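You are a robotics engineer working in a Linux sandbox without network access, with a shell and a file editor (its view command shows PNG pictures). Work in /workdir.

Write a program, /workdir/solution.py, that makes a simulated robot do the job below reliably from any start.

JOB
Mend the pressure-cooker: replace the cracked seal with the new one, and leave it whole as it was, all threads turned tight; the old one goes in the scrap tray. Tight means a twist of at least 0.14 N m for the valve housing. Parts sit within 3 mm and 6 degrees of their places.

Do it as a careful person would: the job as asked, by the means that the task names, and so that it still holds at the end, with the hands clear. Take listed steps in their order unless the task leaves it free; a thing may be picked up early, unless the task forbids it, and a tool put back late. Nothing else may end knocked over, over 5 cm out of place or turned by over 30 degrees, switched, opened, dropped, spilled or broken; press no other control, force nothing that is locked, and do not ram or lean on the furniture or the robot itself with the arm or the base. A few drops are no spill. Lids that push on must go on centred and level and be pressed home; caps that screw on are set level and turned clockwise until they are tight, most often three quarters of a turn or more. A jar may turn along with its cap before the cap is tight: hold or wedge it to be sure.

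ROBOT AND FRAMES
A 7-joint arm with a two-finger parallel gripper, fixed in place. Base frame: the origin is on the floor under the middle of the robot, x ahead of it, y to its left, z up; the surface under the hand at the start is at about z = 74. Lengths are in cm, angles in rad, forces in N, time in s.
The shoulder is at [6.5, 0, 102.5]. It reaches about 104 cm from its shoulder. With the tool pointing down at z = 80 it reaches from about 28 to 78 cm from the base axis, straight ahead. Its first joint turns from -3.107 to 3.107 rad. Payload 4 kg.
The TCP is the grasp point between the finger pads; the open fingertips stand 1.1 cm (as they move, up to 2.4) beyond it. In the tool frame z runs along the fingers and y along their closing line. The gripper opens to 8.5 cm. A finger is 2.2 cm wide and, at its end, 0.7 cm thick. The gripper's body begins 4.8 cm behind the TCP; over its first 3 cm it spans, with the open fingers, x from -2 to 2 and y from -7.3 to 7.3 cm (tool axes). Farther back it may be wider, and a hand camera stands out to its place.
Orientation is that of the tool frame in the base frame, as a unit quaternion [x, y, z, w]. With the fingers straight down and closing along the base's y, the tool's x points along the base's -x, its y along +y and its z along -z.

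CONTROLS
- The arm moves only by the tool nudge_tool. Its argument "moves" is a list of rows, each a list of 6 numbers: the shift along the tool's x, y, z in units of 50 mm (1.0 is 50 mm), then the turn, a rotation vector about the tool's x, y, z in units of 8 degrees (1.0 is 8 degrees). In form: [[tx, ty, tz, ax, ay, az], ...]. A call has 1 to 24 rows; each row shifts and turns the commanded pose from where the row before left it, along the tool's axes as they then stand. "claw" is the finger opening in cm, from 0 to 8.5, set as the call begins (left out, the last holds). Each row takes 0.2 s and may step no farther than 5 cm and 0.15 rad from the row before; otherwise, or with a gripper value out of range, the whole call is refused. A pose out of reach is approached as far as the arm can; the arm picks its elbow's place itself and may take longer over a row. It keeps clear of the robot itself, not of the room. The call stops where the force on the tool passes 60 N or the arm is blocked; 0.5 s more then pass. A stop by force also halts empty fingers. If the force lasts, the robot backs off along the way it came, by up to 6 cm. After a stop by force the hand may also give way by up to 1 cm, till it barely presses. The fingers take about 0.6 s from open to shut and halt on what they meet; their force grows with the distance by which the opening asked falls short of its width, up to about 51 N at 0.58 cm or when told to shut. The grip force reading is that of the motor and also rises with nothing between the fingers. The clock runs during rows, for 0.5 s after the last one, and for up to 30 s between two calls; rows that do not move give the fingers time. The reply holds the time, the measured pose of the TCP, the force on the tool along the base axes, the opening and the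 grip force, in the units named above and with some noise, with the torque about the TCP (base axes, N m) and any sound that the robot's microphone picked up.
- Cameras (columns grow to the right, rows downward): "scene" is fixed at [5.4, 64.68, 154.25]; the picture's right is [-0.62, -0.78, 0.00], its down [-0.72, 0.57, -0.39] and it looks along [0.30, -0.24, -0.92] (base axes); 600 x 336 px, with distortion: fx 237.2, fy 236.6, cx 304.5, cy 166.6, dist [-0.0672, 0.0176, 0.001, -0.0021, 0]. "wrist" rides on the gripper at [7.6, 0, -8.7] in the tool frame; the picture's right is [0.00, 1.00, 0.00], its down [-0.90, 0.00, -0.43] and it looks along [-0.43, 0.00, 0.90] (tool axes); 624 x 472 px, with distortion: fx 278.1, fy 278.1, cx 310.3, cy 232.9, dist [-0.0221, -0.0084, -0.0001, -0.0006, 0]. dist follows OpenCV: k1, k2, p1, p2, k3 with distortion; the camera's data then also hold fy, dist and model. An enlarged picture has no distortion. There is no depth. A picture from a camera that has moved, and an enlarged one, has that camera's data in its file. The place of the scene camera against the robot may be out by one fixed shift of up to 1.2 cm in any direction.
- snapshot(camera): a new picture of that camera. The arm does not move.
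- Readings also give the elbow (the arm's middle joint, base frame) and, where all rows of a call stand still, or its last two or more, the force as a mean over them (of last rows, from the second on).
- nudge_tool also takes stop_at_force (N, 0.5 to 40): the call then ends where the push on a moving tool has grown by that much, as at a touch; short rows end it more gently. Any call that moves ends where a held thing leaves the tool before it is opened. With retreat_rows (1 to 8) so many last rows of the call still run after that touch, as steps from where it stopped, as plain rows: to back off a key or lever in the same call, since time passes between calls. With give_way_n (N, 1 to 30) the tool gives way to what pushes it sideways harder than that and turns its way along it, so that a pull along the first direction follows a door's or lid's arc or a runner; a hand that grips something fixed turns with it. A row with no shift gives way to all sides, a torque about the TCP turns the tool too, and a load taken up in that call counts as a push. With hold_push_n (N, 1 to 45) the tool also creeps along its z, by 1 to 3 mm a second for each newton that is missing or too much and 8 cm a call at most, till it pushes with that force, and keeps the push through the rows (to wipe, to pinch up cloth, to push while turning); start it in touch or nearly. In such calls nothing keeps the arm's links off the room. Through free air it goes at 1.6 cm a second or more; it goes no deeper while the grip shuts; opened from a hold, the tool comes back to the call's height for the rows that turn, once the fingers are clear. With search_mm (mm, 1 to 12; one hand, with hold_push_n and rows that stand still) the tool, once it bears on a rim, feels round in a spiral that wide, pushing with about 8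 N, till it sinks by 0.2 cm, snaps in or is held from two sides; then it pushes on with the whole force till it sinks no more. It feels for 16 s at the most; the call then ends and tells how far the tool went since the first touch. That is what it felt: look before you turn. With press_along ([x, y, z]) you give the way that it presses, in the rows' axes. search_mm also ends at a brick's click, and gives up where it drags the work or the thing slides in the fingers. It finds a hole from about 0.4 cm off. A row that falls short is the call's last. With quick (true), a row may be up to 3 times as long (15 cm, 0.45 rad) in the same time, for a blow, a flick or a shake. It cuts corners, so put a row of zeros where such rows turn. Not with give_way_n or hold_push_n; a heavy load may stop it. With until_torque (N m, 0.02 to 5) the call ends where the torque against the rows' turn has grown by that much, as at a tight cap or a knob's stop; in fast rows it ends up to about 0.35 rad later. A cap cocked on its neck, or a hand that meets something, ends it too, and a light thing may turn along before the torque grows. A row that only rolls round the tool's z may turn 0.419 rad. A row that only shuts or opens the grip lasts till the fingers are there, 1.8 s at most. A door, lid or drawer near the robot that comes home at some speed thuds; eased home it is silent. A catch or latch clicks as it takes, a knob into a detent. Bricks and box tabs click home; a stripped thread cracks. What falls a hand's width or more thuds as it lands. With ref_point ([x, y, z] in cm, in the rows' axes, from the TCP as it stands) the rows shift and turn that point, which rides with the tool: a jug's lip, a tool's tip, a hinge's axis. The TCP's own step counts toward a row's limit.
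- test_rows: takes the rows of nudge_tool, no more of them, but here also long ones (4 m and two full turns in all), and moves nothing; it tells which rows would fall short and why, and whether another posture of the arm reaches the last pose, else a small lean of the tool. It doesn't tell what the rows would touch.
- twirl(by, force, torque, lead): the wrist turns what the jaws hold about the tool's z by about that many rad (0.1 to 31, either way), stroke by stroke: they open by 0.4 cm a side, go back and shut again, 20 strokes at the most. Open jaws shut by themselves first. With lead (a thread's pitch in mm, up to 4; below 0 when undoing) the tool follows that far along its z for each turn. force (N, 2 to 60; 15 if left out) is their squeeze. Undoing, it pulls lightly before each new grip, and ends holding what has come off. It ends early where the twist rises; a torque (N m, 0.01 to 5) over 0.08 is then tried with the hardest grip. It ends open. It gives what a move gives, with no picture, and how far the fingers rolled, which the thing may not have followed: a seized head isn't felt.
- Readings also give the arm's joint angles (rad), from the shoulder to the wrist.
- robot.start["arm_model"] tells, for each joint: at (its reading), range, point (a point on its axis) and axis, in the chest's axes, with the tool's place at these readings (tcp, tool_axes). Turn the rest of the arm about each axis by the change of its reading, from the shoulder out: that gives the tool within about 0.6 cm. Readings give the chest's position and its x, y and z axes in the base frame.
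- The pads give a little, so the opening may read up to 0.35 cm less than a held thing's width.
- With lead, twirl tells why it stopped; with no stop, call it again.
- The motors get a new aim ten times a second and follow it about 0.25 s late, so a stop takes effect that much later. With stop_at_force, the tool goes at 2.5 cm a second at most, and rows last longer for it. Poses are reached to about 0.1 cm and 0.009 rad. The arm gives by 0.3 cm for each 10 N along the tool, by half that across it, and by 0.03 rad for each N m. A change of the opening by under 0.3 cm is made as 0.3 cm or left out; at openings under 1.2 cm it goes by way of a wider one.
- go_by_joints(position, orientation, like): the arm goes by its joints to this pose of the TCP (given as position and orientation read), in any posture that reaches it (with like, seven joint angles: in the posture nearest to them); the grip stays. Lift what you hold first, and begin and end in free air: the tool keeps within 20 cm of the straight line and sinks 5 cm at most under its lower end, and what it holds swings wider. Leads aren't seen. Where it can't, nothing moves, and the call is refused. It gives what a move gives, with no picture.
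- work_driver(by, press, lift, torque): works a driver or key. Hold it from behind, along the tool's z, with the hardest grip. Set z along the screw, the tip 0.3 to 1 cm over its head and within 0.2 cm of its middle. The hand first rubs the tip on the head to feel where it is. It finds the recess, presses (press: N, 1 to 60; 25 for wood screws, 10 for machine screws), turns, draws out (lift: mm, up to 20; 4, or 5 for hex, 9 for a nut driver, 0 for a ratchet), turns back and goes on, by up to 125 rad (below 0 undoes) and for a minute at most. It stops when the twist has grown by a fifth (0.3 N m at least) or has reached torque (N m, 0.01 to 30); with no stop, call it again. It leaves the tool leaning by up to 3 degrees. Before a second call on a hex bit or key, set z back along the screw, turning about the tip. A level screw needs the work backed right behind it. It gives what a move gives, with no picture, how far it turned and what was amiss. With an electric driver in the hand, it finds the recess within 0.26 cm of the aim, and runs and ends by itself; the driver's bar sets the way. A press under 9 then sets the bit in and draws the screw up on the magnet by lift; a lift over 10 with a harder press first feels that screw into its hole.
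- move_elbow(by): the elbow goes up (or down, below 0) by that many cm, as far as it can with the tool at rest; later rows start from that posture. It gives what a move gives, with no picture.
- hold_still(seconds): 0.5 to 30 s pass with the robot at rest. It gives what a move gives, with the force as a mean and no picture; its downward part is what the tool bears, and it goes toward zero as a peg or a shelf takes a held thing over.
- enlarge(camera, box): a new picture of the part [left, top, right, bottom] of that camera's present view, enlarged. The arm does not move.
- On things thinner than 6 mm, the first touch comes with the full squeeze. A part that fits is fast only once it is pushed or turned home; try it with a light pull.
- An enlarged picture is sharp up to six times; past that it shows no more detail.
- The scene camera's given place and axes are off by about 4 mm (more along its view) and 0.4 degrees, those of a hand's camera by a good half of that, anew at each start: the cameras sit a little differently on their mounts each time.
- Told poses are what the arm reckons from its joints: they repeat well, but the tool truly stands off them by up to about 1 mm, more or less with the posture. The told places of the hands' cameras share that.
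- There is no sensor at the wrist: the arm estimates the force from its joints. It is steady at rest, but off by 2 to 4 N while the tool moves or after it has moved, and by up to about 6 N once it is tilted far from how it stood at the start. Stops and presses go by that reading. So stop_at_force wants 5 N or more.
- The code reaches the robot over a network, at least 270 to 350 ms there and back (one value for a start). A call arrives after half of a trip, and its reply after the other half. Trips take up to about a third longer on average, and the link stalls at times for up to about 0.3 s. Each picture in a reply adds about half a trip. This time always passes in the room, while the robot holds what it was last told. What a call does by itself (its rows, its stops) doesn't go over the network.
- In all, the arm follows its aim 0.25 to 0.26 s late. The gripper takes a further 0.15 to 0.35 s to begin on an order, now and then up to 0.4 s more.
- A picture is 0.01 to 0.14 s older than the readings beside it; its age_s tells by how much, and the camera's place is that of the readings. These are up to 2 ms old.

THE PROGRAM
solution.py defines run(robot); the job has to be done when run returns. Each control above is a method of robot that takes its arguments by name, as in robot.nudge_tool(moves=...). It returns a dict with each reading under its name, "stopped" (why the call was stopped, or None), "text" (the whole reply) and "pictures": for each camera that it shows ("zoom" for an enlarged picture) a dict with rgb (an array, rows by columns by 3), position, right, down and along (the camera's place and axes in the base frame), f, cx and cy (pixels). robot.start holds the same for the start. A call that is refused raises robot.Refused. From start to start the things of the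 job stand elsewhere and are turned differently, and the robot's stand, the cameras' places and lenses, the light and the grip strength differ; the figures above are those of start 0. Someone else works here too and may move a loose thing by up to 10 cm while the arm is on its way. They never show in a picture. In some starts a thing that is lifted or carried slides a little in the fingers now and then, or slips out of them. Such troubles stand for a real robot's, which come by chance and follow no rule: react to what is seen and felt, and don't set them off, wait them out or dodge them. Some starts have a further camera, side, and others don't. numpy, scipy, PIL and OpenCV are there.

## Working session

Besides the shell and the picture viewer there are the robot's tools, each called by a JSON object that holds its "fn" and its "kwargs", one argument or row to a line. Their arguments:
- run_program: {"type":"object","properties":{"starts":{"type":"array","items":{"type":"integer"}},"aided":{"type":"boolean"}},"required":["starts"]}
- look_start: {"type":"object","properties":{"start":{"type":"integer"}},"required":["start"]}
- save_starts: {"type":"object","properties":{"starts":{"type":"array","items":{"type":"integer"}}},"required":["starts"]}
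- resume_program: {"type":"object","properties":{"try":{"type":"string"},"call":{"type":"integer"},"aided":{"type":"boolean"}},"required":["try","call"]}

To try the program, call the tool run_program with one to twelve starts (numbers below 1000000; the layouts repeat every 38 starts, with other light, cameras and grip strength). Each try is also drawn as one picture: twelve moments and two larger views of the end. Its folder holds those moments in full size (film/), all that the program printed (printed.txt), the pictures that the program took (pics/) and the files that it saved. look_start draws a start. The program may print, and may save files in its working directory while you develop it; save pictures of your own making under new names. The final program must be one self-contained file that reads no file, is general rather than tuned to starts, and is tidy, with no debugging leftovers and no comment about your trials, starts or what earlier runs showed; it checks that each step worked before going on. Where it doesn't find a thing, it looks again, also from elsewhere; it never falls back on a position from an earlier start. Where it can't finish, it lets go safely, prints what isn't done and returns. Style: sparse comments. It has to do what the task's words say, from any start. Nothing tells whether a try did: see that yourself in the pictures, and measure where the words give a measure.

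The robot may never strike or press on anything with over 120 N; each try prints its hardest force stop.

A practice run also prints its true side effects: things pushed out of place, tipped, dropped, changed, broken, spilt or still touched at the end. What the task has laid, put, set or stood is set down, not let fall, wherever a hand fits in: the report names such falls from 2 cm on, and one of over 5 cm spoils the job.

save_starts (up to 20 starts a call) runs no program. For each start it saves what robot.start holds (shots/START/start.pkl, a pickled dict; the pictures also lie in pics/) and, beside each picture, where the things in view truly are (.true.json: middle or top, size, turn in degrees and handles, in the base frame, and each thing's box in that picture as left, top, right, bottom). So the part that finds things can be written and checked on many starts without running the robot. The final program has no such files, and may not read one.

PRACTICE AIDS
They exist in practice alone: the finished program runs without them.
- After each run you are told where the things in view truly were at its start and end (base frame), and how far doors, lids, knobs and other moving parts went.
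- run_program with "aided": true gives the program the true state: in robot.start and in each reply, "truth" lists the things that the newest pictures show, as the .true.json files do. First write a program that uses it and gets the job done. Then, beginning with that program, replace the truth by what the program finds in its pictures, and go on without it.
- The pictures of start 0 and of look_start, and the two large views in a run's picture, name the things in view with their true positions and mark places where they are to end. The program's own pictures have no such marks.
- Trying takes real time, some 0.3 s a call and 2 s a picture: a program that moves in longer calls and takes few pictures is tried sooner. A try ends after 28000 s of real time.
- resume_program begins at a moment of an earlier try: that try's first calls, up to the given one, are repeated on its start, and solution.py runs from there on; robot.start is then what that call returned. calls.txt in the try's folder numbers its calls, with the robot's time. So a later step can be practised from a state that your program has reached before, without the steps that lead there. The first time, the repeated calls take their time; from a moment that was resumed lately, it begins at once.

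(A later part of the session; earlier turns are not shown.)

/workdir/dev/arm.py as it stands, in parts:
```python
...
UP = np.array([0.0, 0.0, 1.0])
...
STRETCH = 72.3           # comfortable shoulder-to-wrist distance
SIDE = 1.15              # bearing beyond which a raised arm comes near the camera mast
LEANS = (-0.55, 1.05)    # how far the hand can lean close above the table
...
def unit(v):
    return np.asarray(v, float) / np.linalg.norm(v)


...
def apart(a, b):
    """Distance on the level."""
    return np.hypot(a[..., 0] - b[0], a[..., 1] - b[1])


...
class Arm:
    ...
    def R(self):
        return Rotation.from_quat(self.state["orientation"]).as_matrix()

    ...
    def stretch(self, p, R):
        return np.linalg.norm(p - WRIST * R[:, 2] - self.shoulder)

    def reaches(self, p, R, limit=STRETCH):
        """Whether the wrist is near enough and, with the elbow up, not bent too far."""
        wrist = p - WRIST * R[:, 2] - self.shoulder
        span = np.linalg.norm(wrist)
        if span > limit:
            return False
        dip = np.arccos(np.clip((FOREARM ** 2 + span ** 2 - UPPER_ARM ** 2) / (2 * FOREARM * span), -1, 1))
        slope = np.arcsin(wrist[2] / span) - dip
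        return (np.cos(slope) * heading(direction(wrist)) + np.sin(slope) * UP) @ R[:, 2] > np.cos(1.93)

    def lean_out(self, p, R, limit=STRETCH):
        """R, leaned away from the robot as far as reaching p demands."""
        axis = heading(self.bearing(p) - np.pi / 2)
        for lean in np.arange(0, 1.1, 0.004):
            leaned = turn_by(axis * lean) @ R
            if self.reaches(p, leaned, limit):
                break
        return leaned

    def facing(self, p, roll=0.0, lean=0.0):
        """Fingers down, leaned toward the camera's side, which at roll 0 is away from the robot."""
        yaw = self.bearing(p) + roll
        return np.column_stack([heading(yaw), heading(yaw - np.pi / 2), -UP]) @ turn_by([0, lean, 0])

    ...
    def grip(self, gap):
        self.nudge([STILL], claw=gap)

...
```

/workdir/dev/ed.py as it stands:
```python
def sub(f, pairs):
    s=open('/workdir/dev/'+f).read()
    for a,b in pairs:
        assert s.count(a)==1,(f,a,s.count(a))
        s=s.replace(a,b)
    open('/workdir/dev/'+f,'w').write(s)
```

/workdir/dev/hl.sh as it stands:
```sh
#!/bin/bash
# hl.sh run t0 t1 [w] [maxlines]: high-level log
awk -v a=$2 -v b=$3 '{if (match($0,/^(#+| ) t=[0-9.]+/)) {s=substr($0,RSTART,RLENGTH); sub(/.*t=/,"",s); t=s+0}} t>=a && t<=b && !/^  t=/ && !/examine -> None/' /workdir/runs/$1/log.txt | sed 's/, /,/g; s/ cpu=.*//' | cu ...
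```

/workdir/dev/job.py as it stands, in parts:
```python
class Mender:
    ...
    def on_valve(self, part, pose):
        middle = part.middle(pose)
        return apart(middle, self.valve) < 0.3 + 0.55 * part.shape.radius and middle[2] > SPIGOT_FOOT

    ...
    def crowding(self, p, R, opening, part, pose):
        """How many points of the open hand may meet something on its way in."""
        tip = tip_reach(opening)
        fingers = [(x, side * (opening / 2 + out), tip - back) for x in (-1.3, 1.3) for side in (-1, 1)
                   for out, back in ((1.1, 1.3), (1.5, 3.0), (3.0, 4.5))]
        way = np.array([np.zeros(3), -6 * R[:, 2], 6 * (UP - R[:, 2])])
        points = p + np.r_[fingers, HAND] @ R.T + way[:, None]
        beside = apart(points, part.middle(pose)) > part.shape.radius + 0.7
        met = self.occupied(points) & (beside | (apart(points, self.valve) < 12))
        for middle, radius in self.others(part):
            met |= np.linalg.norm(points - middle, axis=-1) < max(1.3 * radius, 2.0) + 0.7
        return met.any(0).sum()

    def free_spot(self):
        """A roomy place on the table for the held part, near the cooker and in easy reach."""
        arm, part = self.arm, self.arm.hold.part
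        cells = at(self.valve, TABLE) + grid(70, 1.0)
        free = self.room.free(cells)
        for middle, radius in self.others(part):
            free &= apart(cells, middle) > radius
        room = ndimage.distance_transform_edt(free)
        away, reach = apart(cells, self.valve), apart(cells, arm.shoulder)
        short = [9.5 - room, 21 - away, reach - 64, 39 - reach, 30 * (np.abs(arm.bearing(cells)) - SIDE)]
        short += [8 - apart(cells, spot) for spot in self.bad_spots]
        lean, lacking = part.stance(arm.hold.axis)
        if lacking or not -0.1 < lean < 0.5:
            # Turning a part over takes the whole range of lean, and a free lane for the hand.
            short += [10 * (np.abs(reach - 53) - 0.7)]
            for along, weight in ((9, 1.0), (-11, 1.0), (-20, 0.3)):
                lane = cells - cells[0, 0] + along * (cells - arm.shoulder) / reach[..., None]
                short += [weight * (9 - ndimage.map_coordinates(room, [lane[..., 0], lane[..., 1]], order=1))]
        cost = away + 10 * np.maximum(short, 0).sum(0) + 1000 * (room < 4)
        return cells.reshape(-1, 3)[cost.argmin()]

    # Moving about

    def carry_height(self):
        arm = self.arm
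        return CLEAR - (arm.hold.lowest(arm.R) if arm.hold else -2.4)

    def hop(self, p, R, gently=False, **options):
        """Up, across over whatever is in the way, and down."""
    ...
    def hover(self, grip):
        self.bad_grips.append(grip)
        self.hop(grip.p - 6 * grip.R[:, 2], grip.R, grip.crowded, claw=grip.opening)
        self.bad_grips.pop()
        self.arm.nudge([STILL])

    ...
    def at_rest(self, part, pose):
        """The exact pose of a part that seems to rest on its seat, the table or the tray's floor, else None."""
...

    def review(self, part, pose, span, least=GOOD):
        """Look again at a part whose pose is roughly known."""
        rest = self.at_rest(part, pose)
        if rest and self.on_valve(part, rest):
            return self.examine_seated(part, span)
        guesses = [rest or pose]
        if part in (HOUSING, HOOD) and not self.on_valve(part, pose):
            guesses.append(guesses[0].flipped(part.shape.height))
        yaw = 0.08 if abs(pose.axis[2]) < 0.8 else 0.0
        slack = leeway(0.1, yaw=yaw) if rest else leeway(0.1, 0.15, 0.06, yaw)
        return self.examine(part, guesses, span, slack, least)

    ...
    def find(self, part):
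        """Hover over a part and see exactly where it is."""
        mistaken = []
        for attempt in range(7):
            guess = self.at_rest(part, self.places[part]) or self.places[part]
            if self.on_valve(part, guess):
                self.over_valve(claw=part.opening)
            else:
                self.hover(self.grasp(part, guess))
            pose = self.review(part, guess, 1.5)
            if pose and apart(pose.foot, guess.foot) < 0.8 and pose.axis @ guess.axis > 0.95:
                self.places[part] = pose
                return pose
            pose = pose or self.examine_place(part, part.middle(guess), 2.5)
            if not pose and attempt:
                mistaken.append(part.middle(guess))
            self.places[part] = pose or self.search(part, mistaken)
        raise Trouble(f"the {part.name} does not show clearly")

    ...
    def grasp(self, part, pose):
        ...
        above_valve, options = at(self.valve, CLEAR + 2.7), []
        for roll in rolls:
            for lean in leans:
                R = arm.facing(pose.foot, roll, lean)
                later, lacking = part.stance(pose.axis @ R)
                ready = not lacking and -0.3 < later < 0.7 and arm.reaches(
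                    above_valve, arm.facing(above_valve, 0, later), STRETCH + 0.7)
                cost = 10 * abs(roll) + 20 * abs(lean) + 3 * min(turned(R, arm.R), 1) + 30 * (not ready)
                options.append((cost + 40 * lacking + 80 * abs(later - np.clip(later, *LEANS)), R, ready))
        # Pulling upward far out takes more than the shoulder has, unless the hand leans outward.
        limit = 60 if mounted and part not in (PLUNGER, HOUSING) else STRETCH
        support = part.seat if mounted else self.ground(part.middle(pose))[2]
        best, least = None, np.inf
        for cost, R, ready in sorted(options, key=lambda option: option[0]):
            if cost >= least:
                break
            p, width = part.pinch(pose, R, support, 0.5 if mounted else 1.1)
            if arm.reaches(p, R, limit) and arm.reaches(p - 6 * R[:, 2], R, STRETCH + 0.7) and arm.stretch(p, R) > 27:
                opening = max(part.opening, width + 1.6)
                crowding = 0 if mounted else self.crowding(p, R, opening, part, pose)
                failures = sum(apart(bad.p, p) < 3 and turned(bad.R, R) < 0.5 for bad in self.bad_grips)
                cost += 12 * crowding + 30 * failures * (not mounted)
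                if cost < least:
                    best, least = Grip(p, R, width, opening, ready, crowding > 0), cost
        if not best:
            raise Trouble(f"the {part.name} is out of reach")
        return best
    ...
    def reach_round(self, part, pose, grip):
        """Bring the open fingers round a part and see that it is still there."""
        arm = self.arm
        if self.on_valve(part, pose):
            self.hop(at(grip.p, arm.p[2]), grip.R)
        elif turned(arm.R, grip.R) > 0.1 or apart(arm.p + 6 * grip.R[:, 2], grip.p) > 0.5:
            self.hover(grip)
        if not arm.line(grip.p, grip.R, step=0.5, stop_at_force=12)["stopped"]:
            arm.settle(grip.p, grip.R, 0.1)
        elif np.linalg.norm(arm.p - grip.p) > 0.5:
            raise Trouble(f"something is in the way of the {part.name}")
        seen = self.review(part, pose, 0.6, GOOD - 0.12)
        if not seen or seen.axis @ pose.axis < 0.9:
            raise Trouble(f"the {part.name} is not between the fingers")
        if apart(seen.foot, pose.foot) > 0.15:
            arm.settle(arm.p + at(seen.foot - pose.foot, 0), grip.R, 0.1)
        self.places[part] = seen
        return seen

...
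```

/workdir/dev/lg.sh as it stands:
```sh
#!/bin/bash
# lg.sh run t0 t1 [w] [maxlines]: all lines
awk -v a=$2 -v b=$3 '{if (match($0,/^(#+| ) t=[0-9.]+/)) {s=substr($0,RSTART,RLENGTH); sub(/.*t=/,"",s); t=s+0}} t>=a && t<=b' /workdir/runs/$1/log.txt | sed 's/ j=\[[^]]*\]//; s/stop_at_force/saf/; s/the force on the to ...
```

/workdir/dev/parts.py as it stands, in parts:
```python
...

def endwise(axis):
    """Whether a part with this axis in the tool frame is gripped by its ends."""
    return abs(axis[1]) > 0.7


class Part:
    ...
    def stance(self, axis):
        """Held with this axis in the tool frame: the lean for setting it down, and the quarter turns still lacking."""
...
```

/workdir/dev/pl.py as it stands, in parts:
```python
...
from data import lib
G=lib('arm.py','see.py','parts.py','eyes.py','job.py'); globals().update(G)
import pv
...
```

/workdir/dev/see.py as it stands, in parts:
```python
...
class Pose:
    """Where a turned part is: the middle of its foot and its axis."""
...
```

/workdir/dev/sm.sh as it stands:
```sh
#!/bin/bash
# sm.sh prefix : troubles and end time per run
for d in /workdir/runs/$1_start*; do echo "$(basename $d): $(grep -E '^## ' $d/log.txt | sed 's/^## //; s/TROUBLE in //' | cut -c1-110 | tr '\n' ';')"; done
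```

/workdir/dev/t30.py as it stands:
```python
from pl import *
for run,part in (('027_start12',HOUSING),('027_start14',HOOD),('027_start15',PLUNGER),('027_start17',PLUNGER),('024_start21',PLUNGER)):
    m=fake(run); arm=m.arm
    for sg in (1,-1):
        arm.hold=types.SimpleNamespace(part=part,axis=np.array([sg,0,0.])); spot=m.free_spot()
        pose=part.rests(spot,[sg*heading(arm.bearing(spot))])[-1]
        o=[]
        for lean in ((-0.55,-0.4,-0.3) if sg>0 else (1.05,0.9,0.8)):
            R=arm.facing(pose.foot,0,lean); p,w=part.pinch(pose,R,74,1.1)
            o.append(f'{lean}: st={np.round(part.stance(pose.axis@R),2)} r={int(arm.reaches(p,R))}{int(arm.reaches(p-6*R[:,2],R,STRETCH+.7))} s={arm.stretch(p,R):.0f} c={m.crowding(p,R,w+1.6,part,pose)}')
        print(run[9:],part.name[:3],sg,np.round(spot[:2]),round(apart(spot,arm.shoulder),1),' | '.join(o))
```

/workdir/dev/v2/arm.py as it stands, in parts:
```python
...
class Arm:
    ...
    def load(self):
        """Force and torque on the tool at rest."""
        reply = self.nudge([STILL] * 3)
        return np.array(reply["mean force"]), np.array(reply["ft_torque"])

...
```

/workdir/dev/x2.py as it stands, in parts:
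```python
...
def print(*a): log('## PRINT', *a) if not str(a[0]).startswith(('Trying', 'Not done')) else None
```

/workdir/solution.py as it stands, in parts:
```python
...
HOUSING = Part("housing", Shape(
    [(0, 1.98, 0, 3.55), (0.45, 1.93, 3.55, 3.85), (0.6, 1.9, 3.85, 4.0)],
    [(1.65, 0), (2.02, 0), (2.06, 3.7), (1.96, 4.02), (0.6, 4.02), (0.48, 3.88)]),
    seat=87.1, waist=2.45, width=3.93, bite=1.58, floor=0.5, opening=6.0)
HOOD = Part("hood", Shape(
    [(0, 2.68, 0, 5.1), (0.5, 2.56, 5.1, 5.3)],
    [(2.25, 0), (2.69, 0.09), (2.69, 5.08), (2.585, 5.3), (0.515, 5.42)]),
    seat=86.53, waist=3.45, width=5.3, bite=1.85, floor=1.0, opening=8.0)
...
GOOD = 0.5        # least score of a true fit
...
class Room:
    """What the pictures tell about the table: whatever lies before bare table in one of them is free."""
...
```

```bash
cd /workdir/dev; python3 - <<'E'
from ed import sub
sub('parts.py',[("""def endwise(axis):""",'''def standoff(R):
    """From a grip to where the hand hovers before it."""
    return 6 * unit(UP - 0.5 * R[:, 2])


def endwise(axis):''')])
sub('job.py',[("""        way = np.array([np.zeros(3), -6 * R[:, 2], 6 * (UP - R[:, 2])])
""","""        way = np.array([np.zeros(3), standoff(R), standoff(R) + 6 * UP])
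"""),
("""        room = ndimage.distance_transform_edt(free)
        away,""","""        room, cells = ndimage.distance_transform_edt(free).ravel(), cells.reshape(-1, 3)
        away,"""),
("""        lean, lacking = part.stance(arm.hold.axis)
        if lacking or not -0.1 < lean < 0.5:
            # Turning a part over takes the whole range of lean, and a free lane for the hand.
            short += [10 * (np.abs(reach - 53) - 0.7)]
            for along, weight in ((9, 1.0), (-11, 1.0), (-20, 0.3)):
                lane = cells - cells[0, 0] + along * (cells - arm.shoulder) / reach[..., None]
                short += [weight * (9 - ndimage.map_coordinates(room, [lane[..., 0], lane[..., 1]], order=1))]
        cost = away + 10 * np.maximum(short, 0).sum(0) + 1000 * (room < 4)
        return cells.reshape(-1, 3)[cost.argmin()]
""","""        cost = away + 10 * np.maximum(short, 0).sum(0) + 1000 * (room < 4)
        lean, lacking = part.stance(arm.hold.axis)
        if lacking or not -0.1 < lean < 0.5:
            # Turning a part over takes the whole range of lean, which the arm has at only one distance.
            lane = np.abs(reach - 53.5) < 0.5
            cost[lane] += [10 * sum(self.crowding(cell + 3 * UP, arm.facing(cell, 0, lean), 7.0, part, Pose(cell))
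                                    for lean in LEANS) - 900 for cell in cells[lane]]
        return cells[cost.argmin()]
"""),
("""        self.hop(grip.p - 6 * grip.R[:, 2], grip.R,""","""        self.hop(grip.p + standoff(grip.R), grip.R,"""),
("""            if arm.reaches(p, R, limit) and arm.reaches(p - 6 * R[:, 2], R, STRETCH + 0.7) and arm.stretch(p, R) > 27:
""","""            if arm.reaches(p, R, limit) and arm.reaches(p + standoff(R), R, STRETCH + 0.7):
"""),
("""apart(arm.p + 6 * grip.R[:, 2], grip.p) > 0.5""","""apart(arm.p - standoff(grip.R), grip.p) > 0.5""")])
sub('arm.py',[("""        if span > limit:
""","""        if span > limit or np.hypot(*wrist[:2]) < FOLDED:
"""),("""SIDE = 1.15 ""","""FOLDED = 23.6            # least such distance
SIDE = 1.15 """),
("""            if self.reaches(p, leaned, limit):
                break
        return leaned
""","""            if self.reaches(p, leaned, limit):
                return leaned
        return R
""")])
E
time python3 pl.py 9 027_start{12,13,14,15,16,17} 024_start{5,21} 023_start27
```

```text
12 o18/68:s0.1 u16/56:s-0.1,s0.8 u12/54:e0.8C3,s0.0,s0.0,s0.0,s0.0,s0.0,LOOP o20/82:e0.3C1,s0.8 u16/81:s0.3C1 u14/63:s0.0 o18/81:s0.3C8,s-0.5 u17/81:s0.3C3,s-0.5,s-0.6 u21/79:s0.4C6,s0.0,s0.0,s0.0,s0.0,s0.0,LOOP
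13 o14/49:e0.3C2,s-0.5 u15/53:e0.6,s1.1 u19/80:s0.4C2,s0.0,s0.0,s0.0,s0.0,s0.0,LOOP o20/81:s0.4C4,s1.1 u13/55:s1.1C1,s1.1 u19/50:s0.2C1,s-0.6 o19/47:s-0.5 u17/57:s0.4C2,s1.1 u21/48:s0.0,s-0.6
14 o15/57:s0.2 u20/88:e0.6C17,s0.0,s0.0,s0.0,s0.0,s0.0,LOOP u19/87:e0.5C16,s0.0,s0.0,s0.0,s0.0,s0.0,LOOP o15/70:e-0.1C1,s-0.6 u16/53:s0.9C1 u21/48:s0.0C5,s0.0,s0.0,s0.0,s0.0,s0.0,LOOP o18/86:e0.5C16,s-0.6 u15/81:s0.3C14 u15/70:e0.0,s0.0,s0.0,s0.0,s0.0,s0.0,LOOP
15 o18/59:s0.9 u17/70:e0.0,s-0.5 u14/73:s0.0C5,s-0.5 o22/50:s-0.6 u21/43:s-0.1C1,s1.1 u17/80:s0.2C14,s-0.5 o20/78:s0.5C1,s1.1 u16/75:s0.2C5,s1.1 u19/83:e0.3C5,s0.0,s0.0,s0.0,s0.0,s0.0,LOOP
16 o21/66:s0.0,s1.0 u19/50:s-0.6C1 u21/80:e0.4C21,s-0.5 o16/43:e0.2,s1.0 u17/69:s0.2C1,s1.0 u19/59:s0.0 o13/68:s0.9C10,s-0.5 u21/41:s-0.4 u15/46:e0.4,s-0.5
17 o16/58:s0.7,s-0.5 u18/67:e0.5,s-0.5 u21/46:s0.2,s0.0,s0.0,s0.0,s0.0,s0.0,LOOP o20/80:s-0.6C6,s-0.5 u20/51:s1.1 u13/50:s1.1C1 o22/85:s0.9C33 u19/78:s0.3C12,s-0.5 u17/60:s0.0,s0.0,s0.0,s0.0,s0.0,s0.0,LOOP
5 o20/45:s1.1 u13/73:e0.1C8,s-0.5 u14/78:s0.2C13,s-0.5 o20/46:s0.9 u16/49:s0.2,s-0.5 u14/69:s0.8C1 o16/74:s0.9C9 u13/69:e-0.1C5,s-0.5 u13/70:s0.0C9
21 o14/67:e0.3,s1.0 u13/67:s0.9C2,s-0.4 u18/78:s0.3 o21/46:s0.4,s1.0 u13/76:e0.2C13,s-0.4 u21/81:s0.4,s0.0,s0.0,s0.0,s0.0,s0.0,LOOP o14/80:s1.0C14 u17/72:s0.0 u20/82:e0.3C2,s0.0,s0.0,s0.0,s0.0,s0.0,LOOP
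27 o19/60:s-0.3C1,s-0.5 u19/50:e-0.2C1,s1.1 u14/69:e0.7C2,s0.0,s0.0,s0.0,s0.0,s0.0,LOOP o16/75:s0.2C5,s1.1 u13/71:s-0.6C11 u20/58:s0.3 o20/69:s0.0,s1.1 u15/47:s-0.1C14,s1.1 u17/64:s0.0,s0.0,s0.0,s0.0,s0.0,s0.0,LOOP
real	0m31.812s
user	0m30.505s
sys	0m0.269s
```

```bash
cd /workdir/dev; sed -i 's/p-6\*R\[:,2\]/p+standoff(R)/; s/(-0.55,-0.4,-0.3)/(-0.55,-0.5)/; s/(1.05,0.9,0.8)/(1.05,1.0)/; s/(.027_start12.,HOUSING),(.027_start14.,HOOD)/("027_start12",PLUNGER),("027_start14",PLUNGER)/; s/s={arm.stretch(p,R):.0f}/p={apart(p,arm.shoulder):.1f},{p[2]:.1f}/' t30.py; python3 t30.py
```

```text
12 plu 1 [49. 31.] 53.3 -0.55: st=[1.29 0.  ] r=11 p=53.6,76.8 c=0 | -0.5: st=[1.34 0.  ] r=11 p=53.5,76.8 c=0
12 plu -1 [49. 31.] 53.3 1.05: st=[-0.79  0.  ] r=11 p=52.8,76.3 c=4 | 1.0: st=[-0.84  0.  ] r=11 p=52.8,76.4 c=4
14 plu 1 [57. 15.] 53.0 -0.55: st=[1.29 0.  ] r=11 p=53.3,76.8 c=0 | -0.5: st=[1.34 0.  ] r=11 p=53.2,76.8 c=0
14 plu -1 [57. 15.] 53.0 1.05: st=[-0.79  0.  ] r=11 p=52.5,76.3 c=1 | 1.0: st=[-0.84  0.  ] r=11 p=52.5,76.4 c=3
15 plu 1 [51. 30.] 53.6 -0.55: st=[1.29 0.  ] r=10 p=53.8,76.8 c=0 | -0.5: st=[1.34 0.  ] r=11 p=53.7,76.8 c=0
15 plu -1 [51. 30.] 53.6 1.05: st=[-0.79  0.  ] r=11 p=53.0,76.3 c=0 | 1.0: st=[-0.84  0.  ] r=11 p=53.0,76.4 c=0
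17 plu 1 [57. 15.] 53.6 -0.55: st=[1.29 0.  ] r=10 p=53.9,76.8 c=0 | -0.5: st=[1.34 0.  ] r=11 p=53.8,76.8 c=0
17 plu -1 [57. 15.] 53.6 1.05: st=[-0.79  0.  ] r=11 p=53.0,76.3 c=1 | 1.0: st=[-0.84  0.  ] r=11 p=53.1,76.4 c=0
21 plu 1 [37. 44.] 53.6 -0.55: st=[1.29 0.  ] r=10 p=53.8,76.8 c=1 | -0.5: st=[1.34 0.  ] r=11 p=53.7,76.8 c=1
21 plu -1 [37. 44.] 53.6 1.05: st=[-0.79  0.  ] r=11 p=53.0,76.3 c=1 | 1.0: st=[-0.84  0.  ] r=11 p=53.0,76.4 c=0
```

```bash
cd /workdir/dev; sed -i 's/cost + 40 \* lacking + 80/cost + 75 * lacking + 80/' job.py; python3 pl.py 12 027_start{12,14,17} 024_start21 023_start27; ./hl.sh 027_start16 186 200 130 14; ./lg.sh 027_start16 184 194 150 12 | grep -v '^#'; ./hl.sh 027_start14 200 207 130 6;  ./hl.sh 027_start14 620 632 130 8
```

```text
12 o18/68:s0.1 u16/56:s-0.1,s0.8 u12/54:e0.8C3,s0.0,s0.0,s0.0,s0.0,s0.0,LOOP o20/82:e0.3C1,s0.8 u16/81:s0.3C1 u14/63:s0.0 o18/81:s0.3C8,s-0.5 u17/81:s0.3C3,s-0.5,s-0.6 u21/79:s0.4C6,s0.0,s0.0,s0.0,s0.0,s0.0,LOOP o14/52:s1.1C10 u15/57:e0.3C1,s0.8 u19/84:s1.1C16
14 o20/88:e0.9C8,s-0.6 u13/64:s1.1C9,s0.9C2 u16/82:e0.3C1,s-0.6 o19/61:s0.9C6,s-0.6 u18/58:s-0.3C6 u17/68:s0.3C7,s-0.6 o21/59:s0.8C3,s-0.6 u15/57:s0.4 u20/88:e0.6C17,s1.1C1 o19/87:e0.6C14,s1.1C2 u15/69:s0.8C5,s-0.6 u15/54:s1.0C2
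17 o21/43:s1.1 u18/80:s1.0C17,s-0.5 u14/53:s1.1 o16/64:s1.1C9 u18/59:s1.1C3 u16/69:s0.7C4,s-0.5 o16/73:s0.1C2,s-0.5 u22/50:s0.2 u18/67:s0.0C10,s1.0 o14/57:e0.2,s1.0 u17/53:s0.1,s1.0 u20/83:s1.0C36
21 o17/84:e0.6C13,s-0.4 u22/49:s0.8C1 u15/73:s0.2C3,s1.0 o22/48:s-0.3C4 u16/75:e0.1C6,s1.1 u17/72:s0.7C2,s-0.5C1 o17/84:e0.6C8,s-0.4 u15/74:s0.1C2 u20/50:s-0.5C1 o13/69:s-0.2C5,s-0.4 u14/81:s1.0C17 u20/52:s0.1
27 o16/70:s0.0,s1.1 u18/78:e0.2C3,s1.1 u17/69:s0.0C4,s-0.5 o18/70:s0.0,s1.1 u14/73:s0.2C13,s-0.5 u22/83:e0.4,s-0.5 o21/82:s0.3,s-0.5 u16/73:s0.1,s1.1 u14/56:e0.6,s1.1 o19/52:s-0.2C7 u19/70:s0.9C1 u12/62:e-0.6C3,s1.1
#   follow -> True slide=0.00 foot=[-2.33,0.0,1.99] axis=[0.88,0.0,-0.48]
#   free_spot -> [56.14,18.85,74.0] 
# t=190.8 put_down [56.14,18.85,74.0]
## t=193.9 TROUBLE in put_down: the hood has slipped out
# t=193.9 back_off
# t=195.3 clear_away hood
# t=195.3 find hood
#   grasp ->  [56.15,19.35,77.61] roll=0.00 lean=0.00 w=5.3 ready=1 crowded=0
   fit pic32 n=2 span=1.5 Pose([55.0,18.35,79.3] tilt 180 s=0.03) d=[-1.15,-1.0,5.3]
   fit pic33 n=22 span=2.5 Pose([53.93,16.84,76.58] tilt 89 s=0.07) d=[-2.22,-2.51,2.58]
# t=198.3 search hood []
# t=198.3 survey 0.37 52 114
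  t=185.1 nudge12 {'saf': 12} p=[56.23,19.15,77.37] F=[0.9,-1.2,1.0] Tz=0.06 gap=8.0 g=0.1  
   fit pic29 n=2 span=0.6 Pose([53.42,18.34,76.68] tilt 90 s=0.54) d=[-0.01,0.22,0.0]
  t=186.9 nudge1  p=[56.22,19.41,77.31] F=[0.3,-0.4,0.4] Tz=0.07 gap=8.0 g=0.0  
  t=189.0 nudge1 {'claw': 0.0} p=[56.22,19.4,77.31] F=[0.3,-0.4,0.5] Tz=0.08 gap=5.35 g=47.2  
  t=190.8 nudge2  p=[56.22,19.4,80.32] F=[0.7,-0.7,-1.1] Tz=-0.07 gap=5.35 g=48.3  
  t=193.9 nudge_tool RAISED the hood has slipped out p=[56.15,19.35,94.31] heard=ard: popheard: thudheard: thud
   fit pic39 n=2 span=1.5 Pose([41.5,37.12,76.68] tilt 90 s=0.60) d=[0.01,0.01,0.0]
#   examine -> Pose([41.5,37.12,76.68] tilt 90 s=0.60) err=[0.04,0.02,-0.02] ttilt=90
#   find -> Pose([41.5,37.12,76.68] tilt 90 s=0.60) 
# t=201.4 take hood Pose([41.5,37.12,76.68] tilt 90 s=0.60)
#   grasp ->  [43.14,38.81,77.45] roll=-0.00 lean=0.25 w=5.4 ready=0 crowded=0
   fit pic40 n=2 span=0.6 Pose([45.11,40.83,76.68] tilt 90 s=0.66) d=[3.61,3.71,0.0]
   fit pic143 n=2 span=0.6 Pose([45.07,40.42,76.68] tilt 90 s=0.50) d=[-0.07,-0.19,0.0]
#   examine -> Pose([45.07,40.42,76.68] tilt 90 s=0.50) err=[0.06,-0.21,-0.02] ttilt=90
## t=629.9 TROUBLE in take: the hood has slipped out
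# t=629.9 back_off
## t=631.1 TROUBLE in back_off: the hood has slipped out
# t=631.1 back_off
```

```bash
cd /workdir/dev; ./lg.sh 027_start14 624 640 170 14 | grep -v '^#\|fit'; ./hl.sh 027_start15 135 200 130 40 | grep 'grasp\|TROU\|examine' | head -12; ./hl.sh 027_start15 1248 1290 130 40 | head -14; python3 - <<'E'
import pickle
R=pickle.load(open('/workdir/runs/027_start15/rec.pkl','rb')); print(R[200]['truth']['new seal'], R[26]['truth']['steam hood'],R[3]['truth']['steam hood']['centre'])
E
```

```text
  t=624.7 nudge1  p=[43.45,38.8,77.46] F=[-0.7,0.9,-0.3] Tz=0.06 gap=7.96 g=0.1  
  t=626.9 nudge1 {'claw': 0.0} p=[43.47,38.81,77.48] F=[-0.8,0.7,2.3] Tz=0.07 gap=5.33 g=41.6  
  t=628.7 nudge2  p=[43.44,38.74,80.49] F=[-1.7,0.5,-1.4] Tz=-0.02 gap=5.33 g=0.8  
  t=629.9 nudge_tool RAISED the hood has slipped out p=[43.54,38.92,81.17] heard=heard: pop
  t=631.1 nudge_tool RAISED the hood has slipped out p=[43.5,38.81,85.41] heard=heard: pop
  t=633.2 nudge6  p=[43.55,38.82,97.38] F=[-1.5,1.7,-0.6] Tz=0.15 gap=0.0 g=34.1  
  t=636.1 nudge10 {'claw': 8.0} p=[42.91,38.78,97.41] F=[0.5,1.1,-0.1] Tz=0.0 gap=7.96 g=0.1  
#   examine -> Pose([27.51,37.7,76.68] tilt 90 s=0.74) err=[-0.04,0.02,-0.02] ttilt=90
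#   grasp ->  [30.25,37.61,77.45] roll=-1.03 lean=-0.25 w=5.4 ready=0 crowded=1
## t=148.8 TROUBLE in take: the hood is not between the fingers
#   grasp ->  [30.29,37.61,77.44] roll=2.11 lean=0.30 w=5.4 ready=0 crowded=1
#   examine -> Pose([27.64,37.71,76.68] tilt 90 s=0.59) err=[0.09,0.03,-0.02] ttilt=90
#   grasp ->  [30.38,37.63,77.45] roll=2.12 lean=0.25 w=5.4 ready=0 crowded=1
## t=172.4 TROUBLE in take: something is in the way of the hood
#   grasp ->  [30.38,37.63,77.45] roll=-1.03 lean=-0.25 w=5.4 ready=0 crowded=1
#   examine -> Pose([27.5,37.69,76.68] tilt 90 s=0.66) err=[-0.05,0.01,-0.02] ttilt=90
#   grasp ->  [30.25,37.61,77.45] roll=-1.03 lean=-0.25 w=5.4 ready=0 crowded=1
## t=196.2 TROUBLE in take: the hood is not between the fingers
## DROP new seal t=1248.1 at [59.9,31.4,88.78]
# t=1248.1 back_off
# t=1252.4 clear_away new seal
# t=1252.4 find new seal
#   grasp ->  [62.11,28.01,76.45] roll=0.00 lean=0.00 w=2.3 ready=1 crowded=0
   fit pic194 n=1 span=1.5 Pose([63.8,28.59,74.0] tilt 0 s=0.02) d=[1.69,0.58,0.0]
   fit pic195 n=21 span=2.5 Pose([59.47,29.02,75.44] tilt 80 s=0.23) d=[-2.64,1.01,1.44]
# t=1259.4 search new seal []
# t=1259.4 survey 0.46 52 114
#   survey -> [<<run_path>.View object at 0x7fd0c6230ad,True] 
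   fit pic197 n=21 span=1.8 Pose([67.2,24.17,75.27] tilt 90 s=0.51) d=[0.67,0.85,1.27]
   fit pic198 n=35 span=0.5 Pose([40.75,53.45,88.13] tilt 1 s=0.68) d=[-0.15,0.05,0.03]
   fit pic199 n=21 span=1.8 Pose([36.21,30.43,75.94] tilt 107 s=0.76) d=[0.58,-0.42,1.94]
   fit pic200 n=21 span=1.8 Pose([32.99,44.23,75.39] tilt 100 s=0.50) d=[-1.6,-0.16,1.39]
{'name': 'new seal', 'centre': [50.7, 47.4, 75.2], 'size': [2.6, 2.5, 0.9], 'yaw': -26.0, 'tilt': 90, 'foot_top_z': [74.0, 76.5], 't': 1269.8} {'name': 'steam hood', 'centre': [30.2, 37.6, 76.7], 'size': [5.4, 5.2, 5.3], 'yaw': 88.0, 'tilt': 90, 'foot_top_z': [73.6, 79.8], 't': 148.8} [40.7, 53.5, 89.2]
```

```bash
cd /workdir/dev; python3 - <<'E'
from ed import sub
sub('job.py',[("""    def review(self, part, pose, span, least=GOOD):
        \"\"\"Look again at a part whose pose is roughly known.\"\"\"
        rest = self.at_rest(part, pose)
""","""    def review(self, part, pose, sure):
        \"\"\"Look again at a part, either to learn its pose exactly or just to see that it is still there.\"\"\"
        rest = self.at_rest(part, pose)
        span, least = (0.6, GOOD - 0.12) if sure else (1.5, GOOD)
"""),
("""        if part in (HOUSING, HOOD) and not self.on_valve(part, pose):
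""","""        if part in (HOUSING, HOOD) and not (sure or self.on_valve(part, pose)):
"""),
("self.review(part, pose, 0.6, GOOD - 0.12)","self.review(part, pose, sure=True)"),
("self.review(part, guess, 1.5)","self.review(part, guess, sure=False)")])
E
./dv.sh; cat dv.sh; python3 -m pyflakes ../solution.py 2>&1 | head -5; python3 - <<'E'
import runpy,os
os.chdir('/tmp'); g=runpy.run_path('/workdir/solution.py'); print('ok', len(g))
E
```

```text
#!/bin/bash
cd /workdir/dev; ./mk.sh arm.py see.py parts.py eyes.py job.py hook.py "$@"; python3 -m pyflakes ../solution.py 2>/dev/null | head; python3 -c "import ast;ast.parse(open('/workdir/solution.py').read())"
python3.13: No module named pyflakes
ok 97
```

{"fn": "run_program", "kwargs": {
  "starts": [5,36,27,21,7,12,13,14,15,16,17,19],
  "aided": true
}}

```text
start 5: the program ran to its end; ended at 822 s after 488 calls; force stops 0; side effects: none; picture: runs/028_start5/film.png
truly, at the start (base frame, cm): pressure cooker middle [27.1, 64.5, 81.7], turned 128.0 degrees; new seal middle [51.2, 43.8, 74.4], turned 66.0 degrees; valve plunger middle [30.2, 60.6, 91.1], turned 128.0 degrees; steam hood middle [30.2, 60.6, 89.2], turned 128.0 degrees; cooker scrap top [66.0, 36.3, 74.4], turned 82.0 degrees
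truly, at the end (base frame, cm): pressure cooker middle [27.1, 64.4, 81.7], turned 127.0 degrees; steam hood middle [30.1, 60.4, 89.2], turned 123.0 degrees; cracked seal middle [66.1, 36.2, 74.8], turned 103.0 degrees; cooker scrap top [66.0, 36.3, 74.4], turned 82.0 degrees; scrap tray middle [66.0, 36.3, 75.3], turned 82.0 degrees
Trying again: the housing has slipped out.
Trying again: the housing has shifted in the fingers.
Trying again: the housing has slipped out.

start 36: the program ran to its end; ended at 573 s after 339 calls; force stops 0; side effects: none; picture: runs/028_start36/film.png
truly, at the start (base frame, cm): pressure cooker middle [58.6, 42.3, 81.7], turned 46.0 degrees; new seal middle [59.8, 1.7, 74.4], turned -103.0 degrees; valve plunger middle [55.1, 38.7, 91.1], turned 46.0 degrees; steam hood middle [55.1, 38.7, 89.2], turned 46.0 degrees; cooker scrap top [73.9, 3.2, 74.4], turned 17.0 degrees
truly, at the end (base frame, cm): pressure cooker middle [58.5, 42.2, 81.7], turned 45.0 degrees; new seal middle [55.0, 38.7, 88.6], turned -69.0 degrees; valve plunger middle [55.1, 38.7, 91.1], turned 49.0 degrees; steam hood middle [55.0, 38.6, 89.2], turned 46.0 degrees; cracked seal middle [73.9, 3.3, 74.8], turned 10.0 degrees; cooker scrap top [74.0, 3.2, 74.4], turned 17.0 degrees; scrap tray middle [74.0, 3.2, 75.3], turned 17.0 degrees; leaflet middle [96.0, 32.2, 87.3], turned -98.0 degrees

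start 27: the program ran to its end; ended at 601 s after 362 calls; force stops 0; side effects: none; picture: runs/028_start27/film.png
truly, at the start (base frame, cm): pressure cooker middle [66.1, -19.6, 81.7], turned -84.0 degrees; new seal middle [73.7, 14.2, 74.4], turned 57.0 degrees; steam hood middle [65.6, -14.6, 89.2], turned -84.0 degrees; cooker scrap top [60.6, 13.5, 74.4], turned 98.0 degrees; leaflet middle [40.6, -2.8, 87.3], turned 94.0 degrees; scrap tray middle [60.6, 13.5, 75.3], turned 98.0 degrees
truly, at the end (base frame, cm): pressure cooker middle [65.7, -19.7, 81.7], turned -85.0 degrees; new seal middle [65.3, -14.8, 88.6], turned 29.0 degrees; valve plunger middle [65.3, -14.8, 91.1], turned -86.0 degrees; steam hood middle [65.3, -14.8, 89.2], turned -85.0 degrees; cracked seal middle [60.4, 13.4, 74.8], turned -59.0 degrees; cooker scrap top [60.6, 13.5, 74.4], turned 98.0 degrees; scrap tray middle [60.6, 13.5, 75.3], turned 98.0 degrees; leaflet middle [40.6, -2.8, 87.3], turned 94.0 degrees
Trying again: the cracked seal does not come off.

start 21: the program ran to its end; ended at 583 s after 339 calls; force stops 0; side effects: none; picture: runs/028_start21/film.png
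truly, at the start (base frame, cm): pressure cooker middle [28.6, 68.5, 81.7], turned 84.0 degrees; new seal middle [43.9, 37.1, 74.4], turned 169.0 degrees; steam hood middle [28.1, 63.6, 89.2], turned 84.0 degrees; cooker scrap top [60.6, 57.8, 74.4], turned -16.0 degrees
truly, at the end (base frame, cm): pressure cooker middle [29.0, 68.3, 81.7], turned 79.0 degrees; valve plunger middle [27.9, 63.4, 91.1], turned 80.0 degrees; steam hood middle [28.0, 63.4, 89.2], turned 83.0 degrees; cracked seal middle [60.6, 57.8, 74.8], turned 59.0 degrees; cooker scrap top [60.6, 57.9, 74.4], turned -16.0 degrees; scrap tray middle [60.6, 57.9, 75.3], turned -16.0 degrees; leaflet middle [69.0, 87.6, 87.3], turned -37.0 degrees

start 7: the program ran to its end; ended at 608 s after 336 calls; force stops 0; side effects: none; picture: runs/028_start7/film.png
truly, at the start (base frame, cm): pressure cooker middle [53.0, -47.7, 81.7], turned 24.0 degrees; new seal middle [21.2, -55.6, 74.4], turned -169.0 degrees; valve plunger middle [48.5, -49.7, 91.1], turned 24.0 degrees; steam hood middle [48.5, -49.7, 89.2], turned 24.0 degrees; cooker scrap top [24.8, -71.9, 74.4], turned -48.0 degrees
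truly, at the end (base frame, cm): pressure cooker middle [53.0, -47.3, 81.7], turned 23.0 degrees; valve plunger middle [48.5, -49.3, 91.1], turned 25.0 degrees; steam hood middle [48.4, -49.3, 89.2], turned 28.0 degrees; cracked seal middle [24.8, -71.9, 74.8], turned -3.0 degrees; cooker scrap top [24.8, -71.8, 74.4], turned -48.0 degrees; scrap tray middle [24.8, -71.8, 75.3], turned -48.0 degrees; leaflet middle [59.7, -84.1, 87.3], turned -131.0 degrees

start 12: the program ran to its end; ended at 587 s after 336 calls; force stops 0; side effects: none; picture: runs/028_start12/film.png
truly, at the start (base frame, cm): pressure cooker middle [25.8, 65.5, 81.7], turned 119.0 degrees; new seal middle [45.8, 41.3, 74.4], turned 83.0 degrees; steam hood middle [28.3, 61.1, 89.2], turned 119.0 degrees; cooker scrap top [62.1, 50.0, 74.4], turned -28.0 degrees
truly, at the end (base frame, cm): pressure cooker middle [26.0, 65.6, 81.7], turned 115.0 degrees; valve plunger middle [28.1, 61.1, 91.1], turned 117.0 degrees; steam hood middle [28.1, 61.1, 89.2], turned 120.0 degrees; cracked seal middle [62.0, 50.1, 74.8], turned 91.0 degrees; cooker scrap top [62.1, 50.0, 74.4], turned -28.0 degrees; scrap tray middle [62.1, 50.0, 75.3], turned -28.0 degrees; leaflet middle [61.3, 78.2, 87.3], turned -43.0 degrees

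start 13: the program ran to its end; ended at 708 s after 409 calls; force stops 0; side effects: none; picture: runs/028_start13/film.png
truly, at the start (base frame, cm): pressure cooker middle [22.0, 64.1, 81.7], turned 94.0 degrees; new seal middle [37.0, 38.2, 74.4], turned -179.0 degrees; valve plunger middle [22.3, 59.1, 91.1], turned 94.0 degrees; steam hood middle [22.3, 59.1, 89.2], turned 94.0 degrees; cooker scrap top [47.7, 46.1, 74.4], turned -45.0 degrees
truly, at the end (base frame, cm): pressure cooker middle [22.5, 63.8, 81.7], turned 86.0 degrees; valve plunger middle [22.1, 58.9, 91.1], turned 85.0 degrees; steam hood middle [22.1, 58.9, 89.2], turned 118.0 degrees; cracked seal middle [47.8, 46.1, 74.8], turned 68.0 degrees; cooker scrap top [47.8, 46.1, 74.4], turned -45.0 degrees; scrap tray middle [47.8, 46.1, 75.3], turned -45.0 degrees
Trying again: the housing jams on its thread.

start 14: the program ran to its end; ended at 1661 s after 1083 calls; force stops 0; side effects: none; picture: runs/028_start14/film.png
truly, at the start (base frame, cm): pressure cooker middle [42.3, 63.3, 81.7], turned 49.0 degrees; new seal middle [51.1, 33.4, 74.4], turned -31.0 degrees; valve plunger middle [39.0, 59.6, 91.1], turned 49.0 degrees; steam hood middle [39.0, 59.6, 89.2], turned 49.0 degrees; cooker scrap top [61.5, 44.6, 74.4], turned -19.0 degrees
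truly, at the end (base frame, cm): pressure cooker middle [42.2, 63.2, 81.7], turned 49.0 degrees; new seal middle [39.0, 59.4, 88.6], turned 40.0 degrees; valve plunger middle [51.0, 28.6, 75.1], turned 123.0 degrees; valve housing middle [25.8, 41.3, 76.0], turned 159.0 degrees; steam hood middle [39.0, 38.6, 76.6], turned 38.0 degrees; cracked seal middle [61.4, 44.6, 74.8], turned 40.0 degrees; cooker scrap top [61.5, 44.6, 74.4], turned -19.0 degrees; scrap tray middle [61.5, 44.6, 75.3], turned -19.0 degrees
Trying again: the plunger has slipped out.
Trying again: the plunger is not to be seen.
Trying again: the plunger is not to be seen.
Trying again: the plunger is not to be seen.
Trying again: the plunger is not to be seen.
Trying again: the plunger does not show clearly.
Trying again: the plunger does not show clearly.
Trying again: the plunger is not to be seen.
Stopped: the plunger does not show clearly.
Not done: the plunger has not been fitted.
Not done: the housing has not been fitted.
Not done: the hood has not been fitted.

start 15: the program ran to its end; ended at 613 s after 355 calls; force stops 0; side effects: none; picture: runs/028_start15/film.png
truly, at the start (base frame, cm): pressure cooker middle [42.5, 58.2, 81.7], turned 69.0 degrees; new seal middle [68.1, 35.8, 74.4], turned -128.0 degrees; valve plunger middle [40.7, 53.5, 91.1], turned 69.0 degrees; steam hood middle [40.7, 53.5, 89.2], turned 69.0 degrees; cooker scrap top [75.4, 47.8, 74.4], turned -35.0 degrees
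truly, at the end (base frame, cm): pressure cooker middle [42.6, 58.1, 81.7], turned 68.0 degrees; steam hood middle [40.7, 53.5, 89.2], turned 69.0 degrees; cracked seal middle [75.6, 48.0, 74.8], turned 45.0 degrees; cooker scrap top [75.4, 47.8, 74.4], turned -35.0 degrees; scrap tray middle [75.4, 47.8, 75.3], turned -35.0 degrees
Trying again: the cracked seal does not come off.

start 16: the program ran to its end; ended at 633 s after 341 calls; force stops 0; side effects: none; picture: runs/028_start16/film.png
truly, at the start (base frame, cm): pressure cooker middle [33.7, 56.7, 81.7], turned 82.0 degrees; new seal middle [52.8, 30.5, 74.4], turned 171.0 degrees; steam hood middle [33.1, 51.8, 89.2], turned 82.0 degrees; cooker scrap top [64.2, 42.1, 74.4], turned -134.0 degrees
truly, at the end (base frame, cm): pressure cooker middle [33.9, 56.6, 81.7], turned 79.0 degrees; valve plunger middle [33.0, 51.8, 91.1], turned 78.0 degrees; valve housing middle [33.0, 51.7, 89.1], turned -172.0 degrees; steam hood middle [17.3, 38.7, 76.7], turned 18.0 degrees; cracked seal middle [64.3, 42.2, 74.8], turned 56.0 degrees; cooker scrap top [64.2, 42.2, 74.4], turned -134.0 degrees
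Trying again: the hood has slipped out.
Trying again: the hood has slipped out.
Trying again: the arm did not arrive: stopped in row 5: the force on the tool changed by as much as was asked; the commanded pose now lies on the row's line, as far along as the tool got.
Trying again: the arm did not arrive: stopped in row 5: the force on the tool changed by as much as was asked; the commanded pose now lies on the row's line, as far along as the tool got.
Trying again: the arm did not arrive: stopped in row 5: the force on the tool changed by as much as was asked; the commanded pose now lies on the row's line, as far along as the tool got.
Trying again: the arm did not arrive: stopped in row 5: the force on the tool changed by as much as was asked; the commanded pose now lies on the row's line, as far along as the tool got.
Trying again: the arm did not arrive: stopped in row 5: the force on the tool changed by as much as was asked; the commanded pose now lies on the row's line, as far along as the tool got.
Trying again: the arm did not arrive: stopped in row 5: the force on the tool changed by as much as was asked; the commanded pose now lies on the row's line, as far along as the tool got.
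Stopped: the arm did not arrive: stopped in row 5: the force on the tool changed by as much as was asked; the commanded pose now lies on the row's line, as far along as the tool got.
Not done: the hood has not been fitted.

start 17: the program ran to its end; ended at 589 s after 335 calls; force stops 0; side effects: none; picture: runs/028_start17/film.png
truly, at the start (base frame, cm): pressure cooker middle [39.3, 56.8, 81.7], turned 116.0 degrees; new seal middle [58.0, 29.0, 74.4], turned 83.0 degrees; valve plunger middle [41.4, 52.3, 91.1], turned 116.0 degrees; steam hood middle [41.4, 52.3, 89.2], turned 116.0 degrees; cooker scrap top [67.5, 33.5, 74.4], turned -30.0 degrees
truly, at the end (base frame, cm): pressure cooker middle [39.3, 56.7, 81.7], turned 116.0 degrees; valve plunger middle [41.5, 52.2, 91.1], turned 116.0 degrees; steam hood middle [41.4, 52.2, 89.2], turned 115.0 degrees; cracked seal middle [67.6, 33.6, 74.8], turned 88.0 degrees; cooker scrap top [67.5, 33.5, 74.4], turned -30.0 degrees; scrap tray middle [67.5, 33.5, 75.3], turned -30.0 degrees

start 19: the program ran to its end; ended at 586 s after 343 calls; force stops 0; side effects: none; picture: runs/028_start19/film.png
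truly, at the start (base frame, cm): pressure cooker middle [43.1, 50.5, 81.7], turned 130.0 degrees; new seal middle [52.6, 25.5, 74.4], turned -107.0 degrees; valve plunger middle [46.3, 46.7, 91.1], turned 130.0 degrees; steam hood middle [46.3, 46.7, 89.2], turned 130.0 degrees; cooker scrap top [73.4, 35.2, 74.4], turned -79.0 degrees
truly, at the end (base frame, cm): pressure cooker middle [43.1, 50.4, 81.7], turned 130.0 degrees; steam hood middle [46.3, 46.6, 89.2], turned 129.0 degrees; cracked seal middle [73.4, 35.3, 74.8], turned 107.0 degrees; cooker scrap top [73.5, 35.3, 74.4], turned -79.0 degrees; scrap tray middle [73.5, 35.3, 75.3], turned -79.0 degrees; leaflet middle [84.9, 56.0, 87.3], turned -47.0 degrees
```

```bash
cd /workdir/dev; ./sm.sh 028 | cut -c1-230 | grep -v ': END'; grep -h 'RAISED' ../runs/028_start*/log.txt | cut -c1-130; T=$(grep -m1 -oP '## t=\K[0-9]+' ../runs/028_start14/log.txt); ./hl.sh 028_start14 $((T-15)) $((T+45)) 140 30
```

```text
028_start13: t=447.6 screw: the housing jams on its thread;END 707.5;
028_start14: t=391.5 sight_valve: the plunger has slipped out;t=511.4 search: the plunger is not to be seen;t=632.6 search: the plunger is not to be seen;t=755.3 search: the plunger is not to be seen;t=970.2 search: the plunger is
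028_start15: t=266.5 take: the cracked seal does not come off;END 612.6;
028_start16: t=530.3 sight_valve: the hood has slipped out;t=532.4 put_down: the hood has slipped out;t=557.5 find: the arm did not arrive: stopped in row 5: the force on the tool changed by as much as was asked;;t=568.3 find: the
028_start27: t=267.6 take: the cracked seal does not come off;END 600.8;
028_start5: t=411.0 sight_valve: the housing has slipped out;t=511.6 offer: the housing has shifted in the fingers;t=518.4 put_down: the housing has slipped out;END 821.9;
  t=391.5 nudge_tool RAISED the plunger has slipped out p=[41.92, 27.4, 94.33] heard=heard: popheard: thud
  t=530.3 nudge_tool RAISED the hood has slipped out p=[42.08, 30.85, 98.48] heard=heard: popheard: thud
  t=411.0 nudge_tool RAISED the housing has slipped out p=[41.95, 38.07, 87.54] heard=heard: pop
  t=518.4 nudge_tool RAISED the housing has slipped out p=[45.23, 45.39, 83.63] heard=heard: popheard: thud
   fit pic50 n=1 span=1.5 Pose([41.99,27.4,74.0] tilt 0 s=0.87) d=[-0.01,-0.0,0.0]
#   examine -> Pose([41.99,27.4,74.0] tilt 0 s=0.87) err=[-0.01,-0.0,0.05] ttilt=0
#   find -> Pose([41.99,27.4,74.0] tilt 0 s=0.87) 
#   grasp ->  [41.99,27.4,78.0] roll=0.00 lean=0.00 w=0.7 ready=1 crowded=0
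#   clear_away -> Pose([41.99,27.4,74.0] tilt 0 s=0.87) 
# t=379.6 take plunger Pose([41.99,27.4,74.0] tilt 0 s=0.87)
#   grasp ->  [41.99,27.4,78.0] roll=0.00 lean=0.00 w=0.7 ready=1 crowded=0
   fit pic51 n=1 span=0.6 Pose([41.98,27.36,74.0] tilt 0 s=0.87) d=[-0.02,-0.04,0.0]
#   examine -> Pose([41.98,27.36,74.0] tilt 0 s=0.87) err=[-0.02,-0.04,0.05] ttilt=0
#   follow -> True slide=0.00 foot=[-0.03,0.0,4.07] axis=[0.0,-0.0,-1.0]
# t=388.8 offer plunger 89.00
# t=388.8 sight_valve 92.50
## t=391.5 TROUBLE in sight_valve: the plunger has slipped out
# t=391.5 back_off
# t=392.8 fit_next
# t=392.8 clear_away plunger
# t=392.8 find plunger
#   grasp ->  [41.92,27.4,78.0] roll=0.00 lean=0.00 w=0.7 ready=1 crowded=0
   fit pic54 n=1 span=1.5 Pose([43.31,28.98,74.0] tilt 0 s=0.05) d=[1.39,1.58,0.0]
   fit pic55 n=21 span=2.5 Pose([40.61,23.21,75.26] tilt 99 s=0.17) d=[-1.31,-4.19,1.26]
# t=396.4 search plunger []
# t=396.4 survey 0.65 52 114
#   survey -> [<<run_path>.View object at 0x7f70f53ae69,True] 
   fit pic57 n=21 span=1.8 Pose([33.98,36.81,75.55] tilt 108 s=0.23) d=[-3.22,-0.83,1.55]
   fit pic58 n=35 span=0.5 Pose([39.28,59.42,88.56] tilt 28 s=0.44) d=[0.28,0.05,-0.44]
   fit pic59 n=21 span=1.8 Pose([25.62,41.09,75.61] tilt 109 s=0.33) d=[1.65,0.27,1.61]
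   fit pic60 n=21 span=1.8 Pose([28.63,54.34,74.85] tilt 95 s=0.27) d=[0.11,3.09,0.85]
   fit pic61 n=21 span=1.8 Pose([68.22,48.77,75.97] tilt 113 s=0.32) d=[-1.1,1.57,1.57]
   fit pic62 n=21 span=1.8 Pose([46.33,79.02,75.53] tilt 113 s=0.37) d=[-1.47,-0.16,1.53]
   fit pic63 n=21 span=4.0 Pose([46.68,56.61,87.61] tilt 103 s=0.32) d=[1.19,-2.76,1.26]
```

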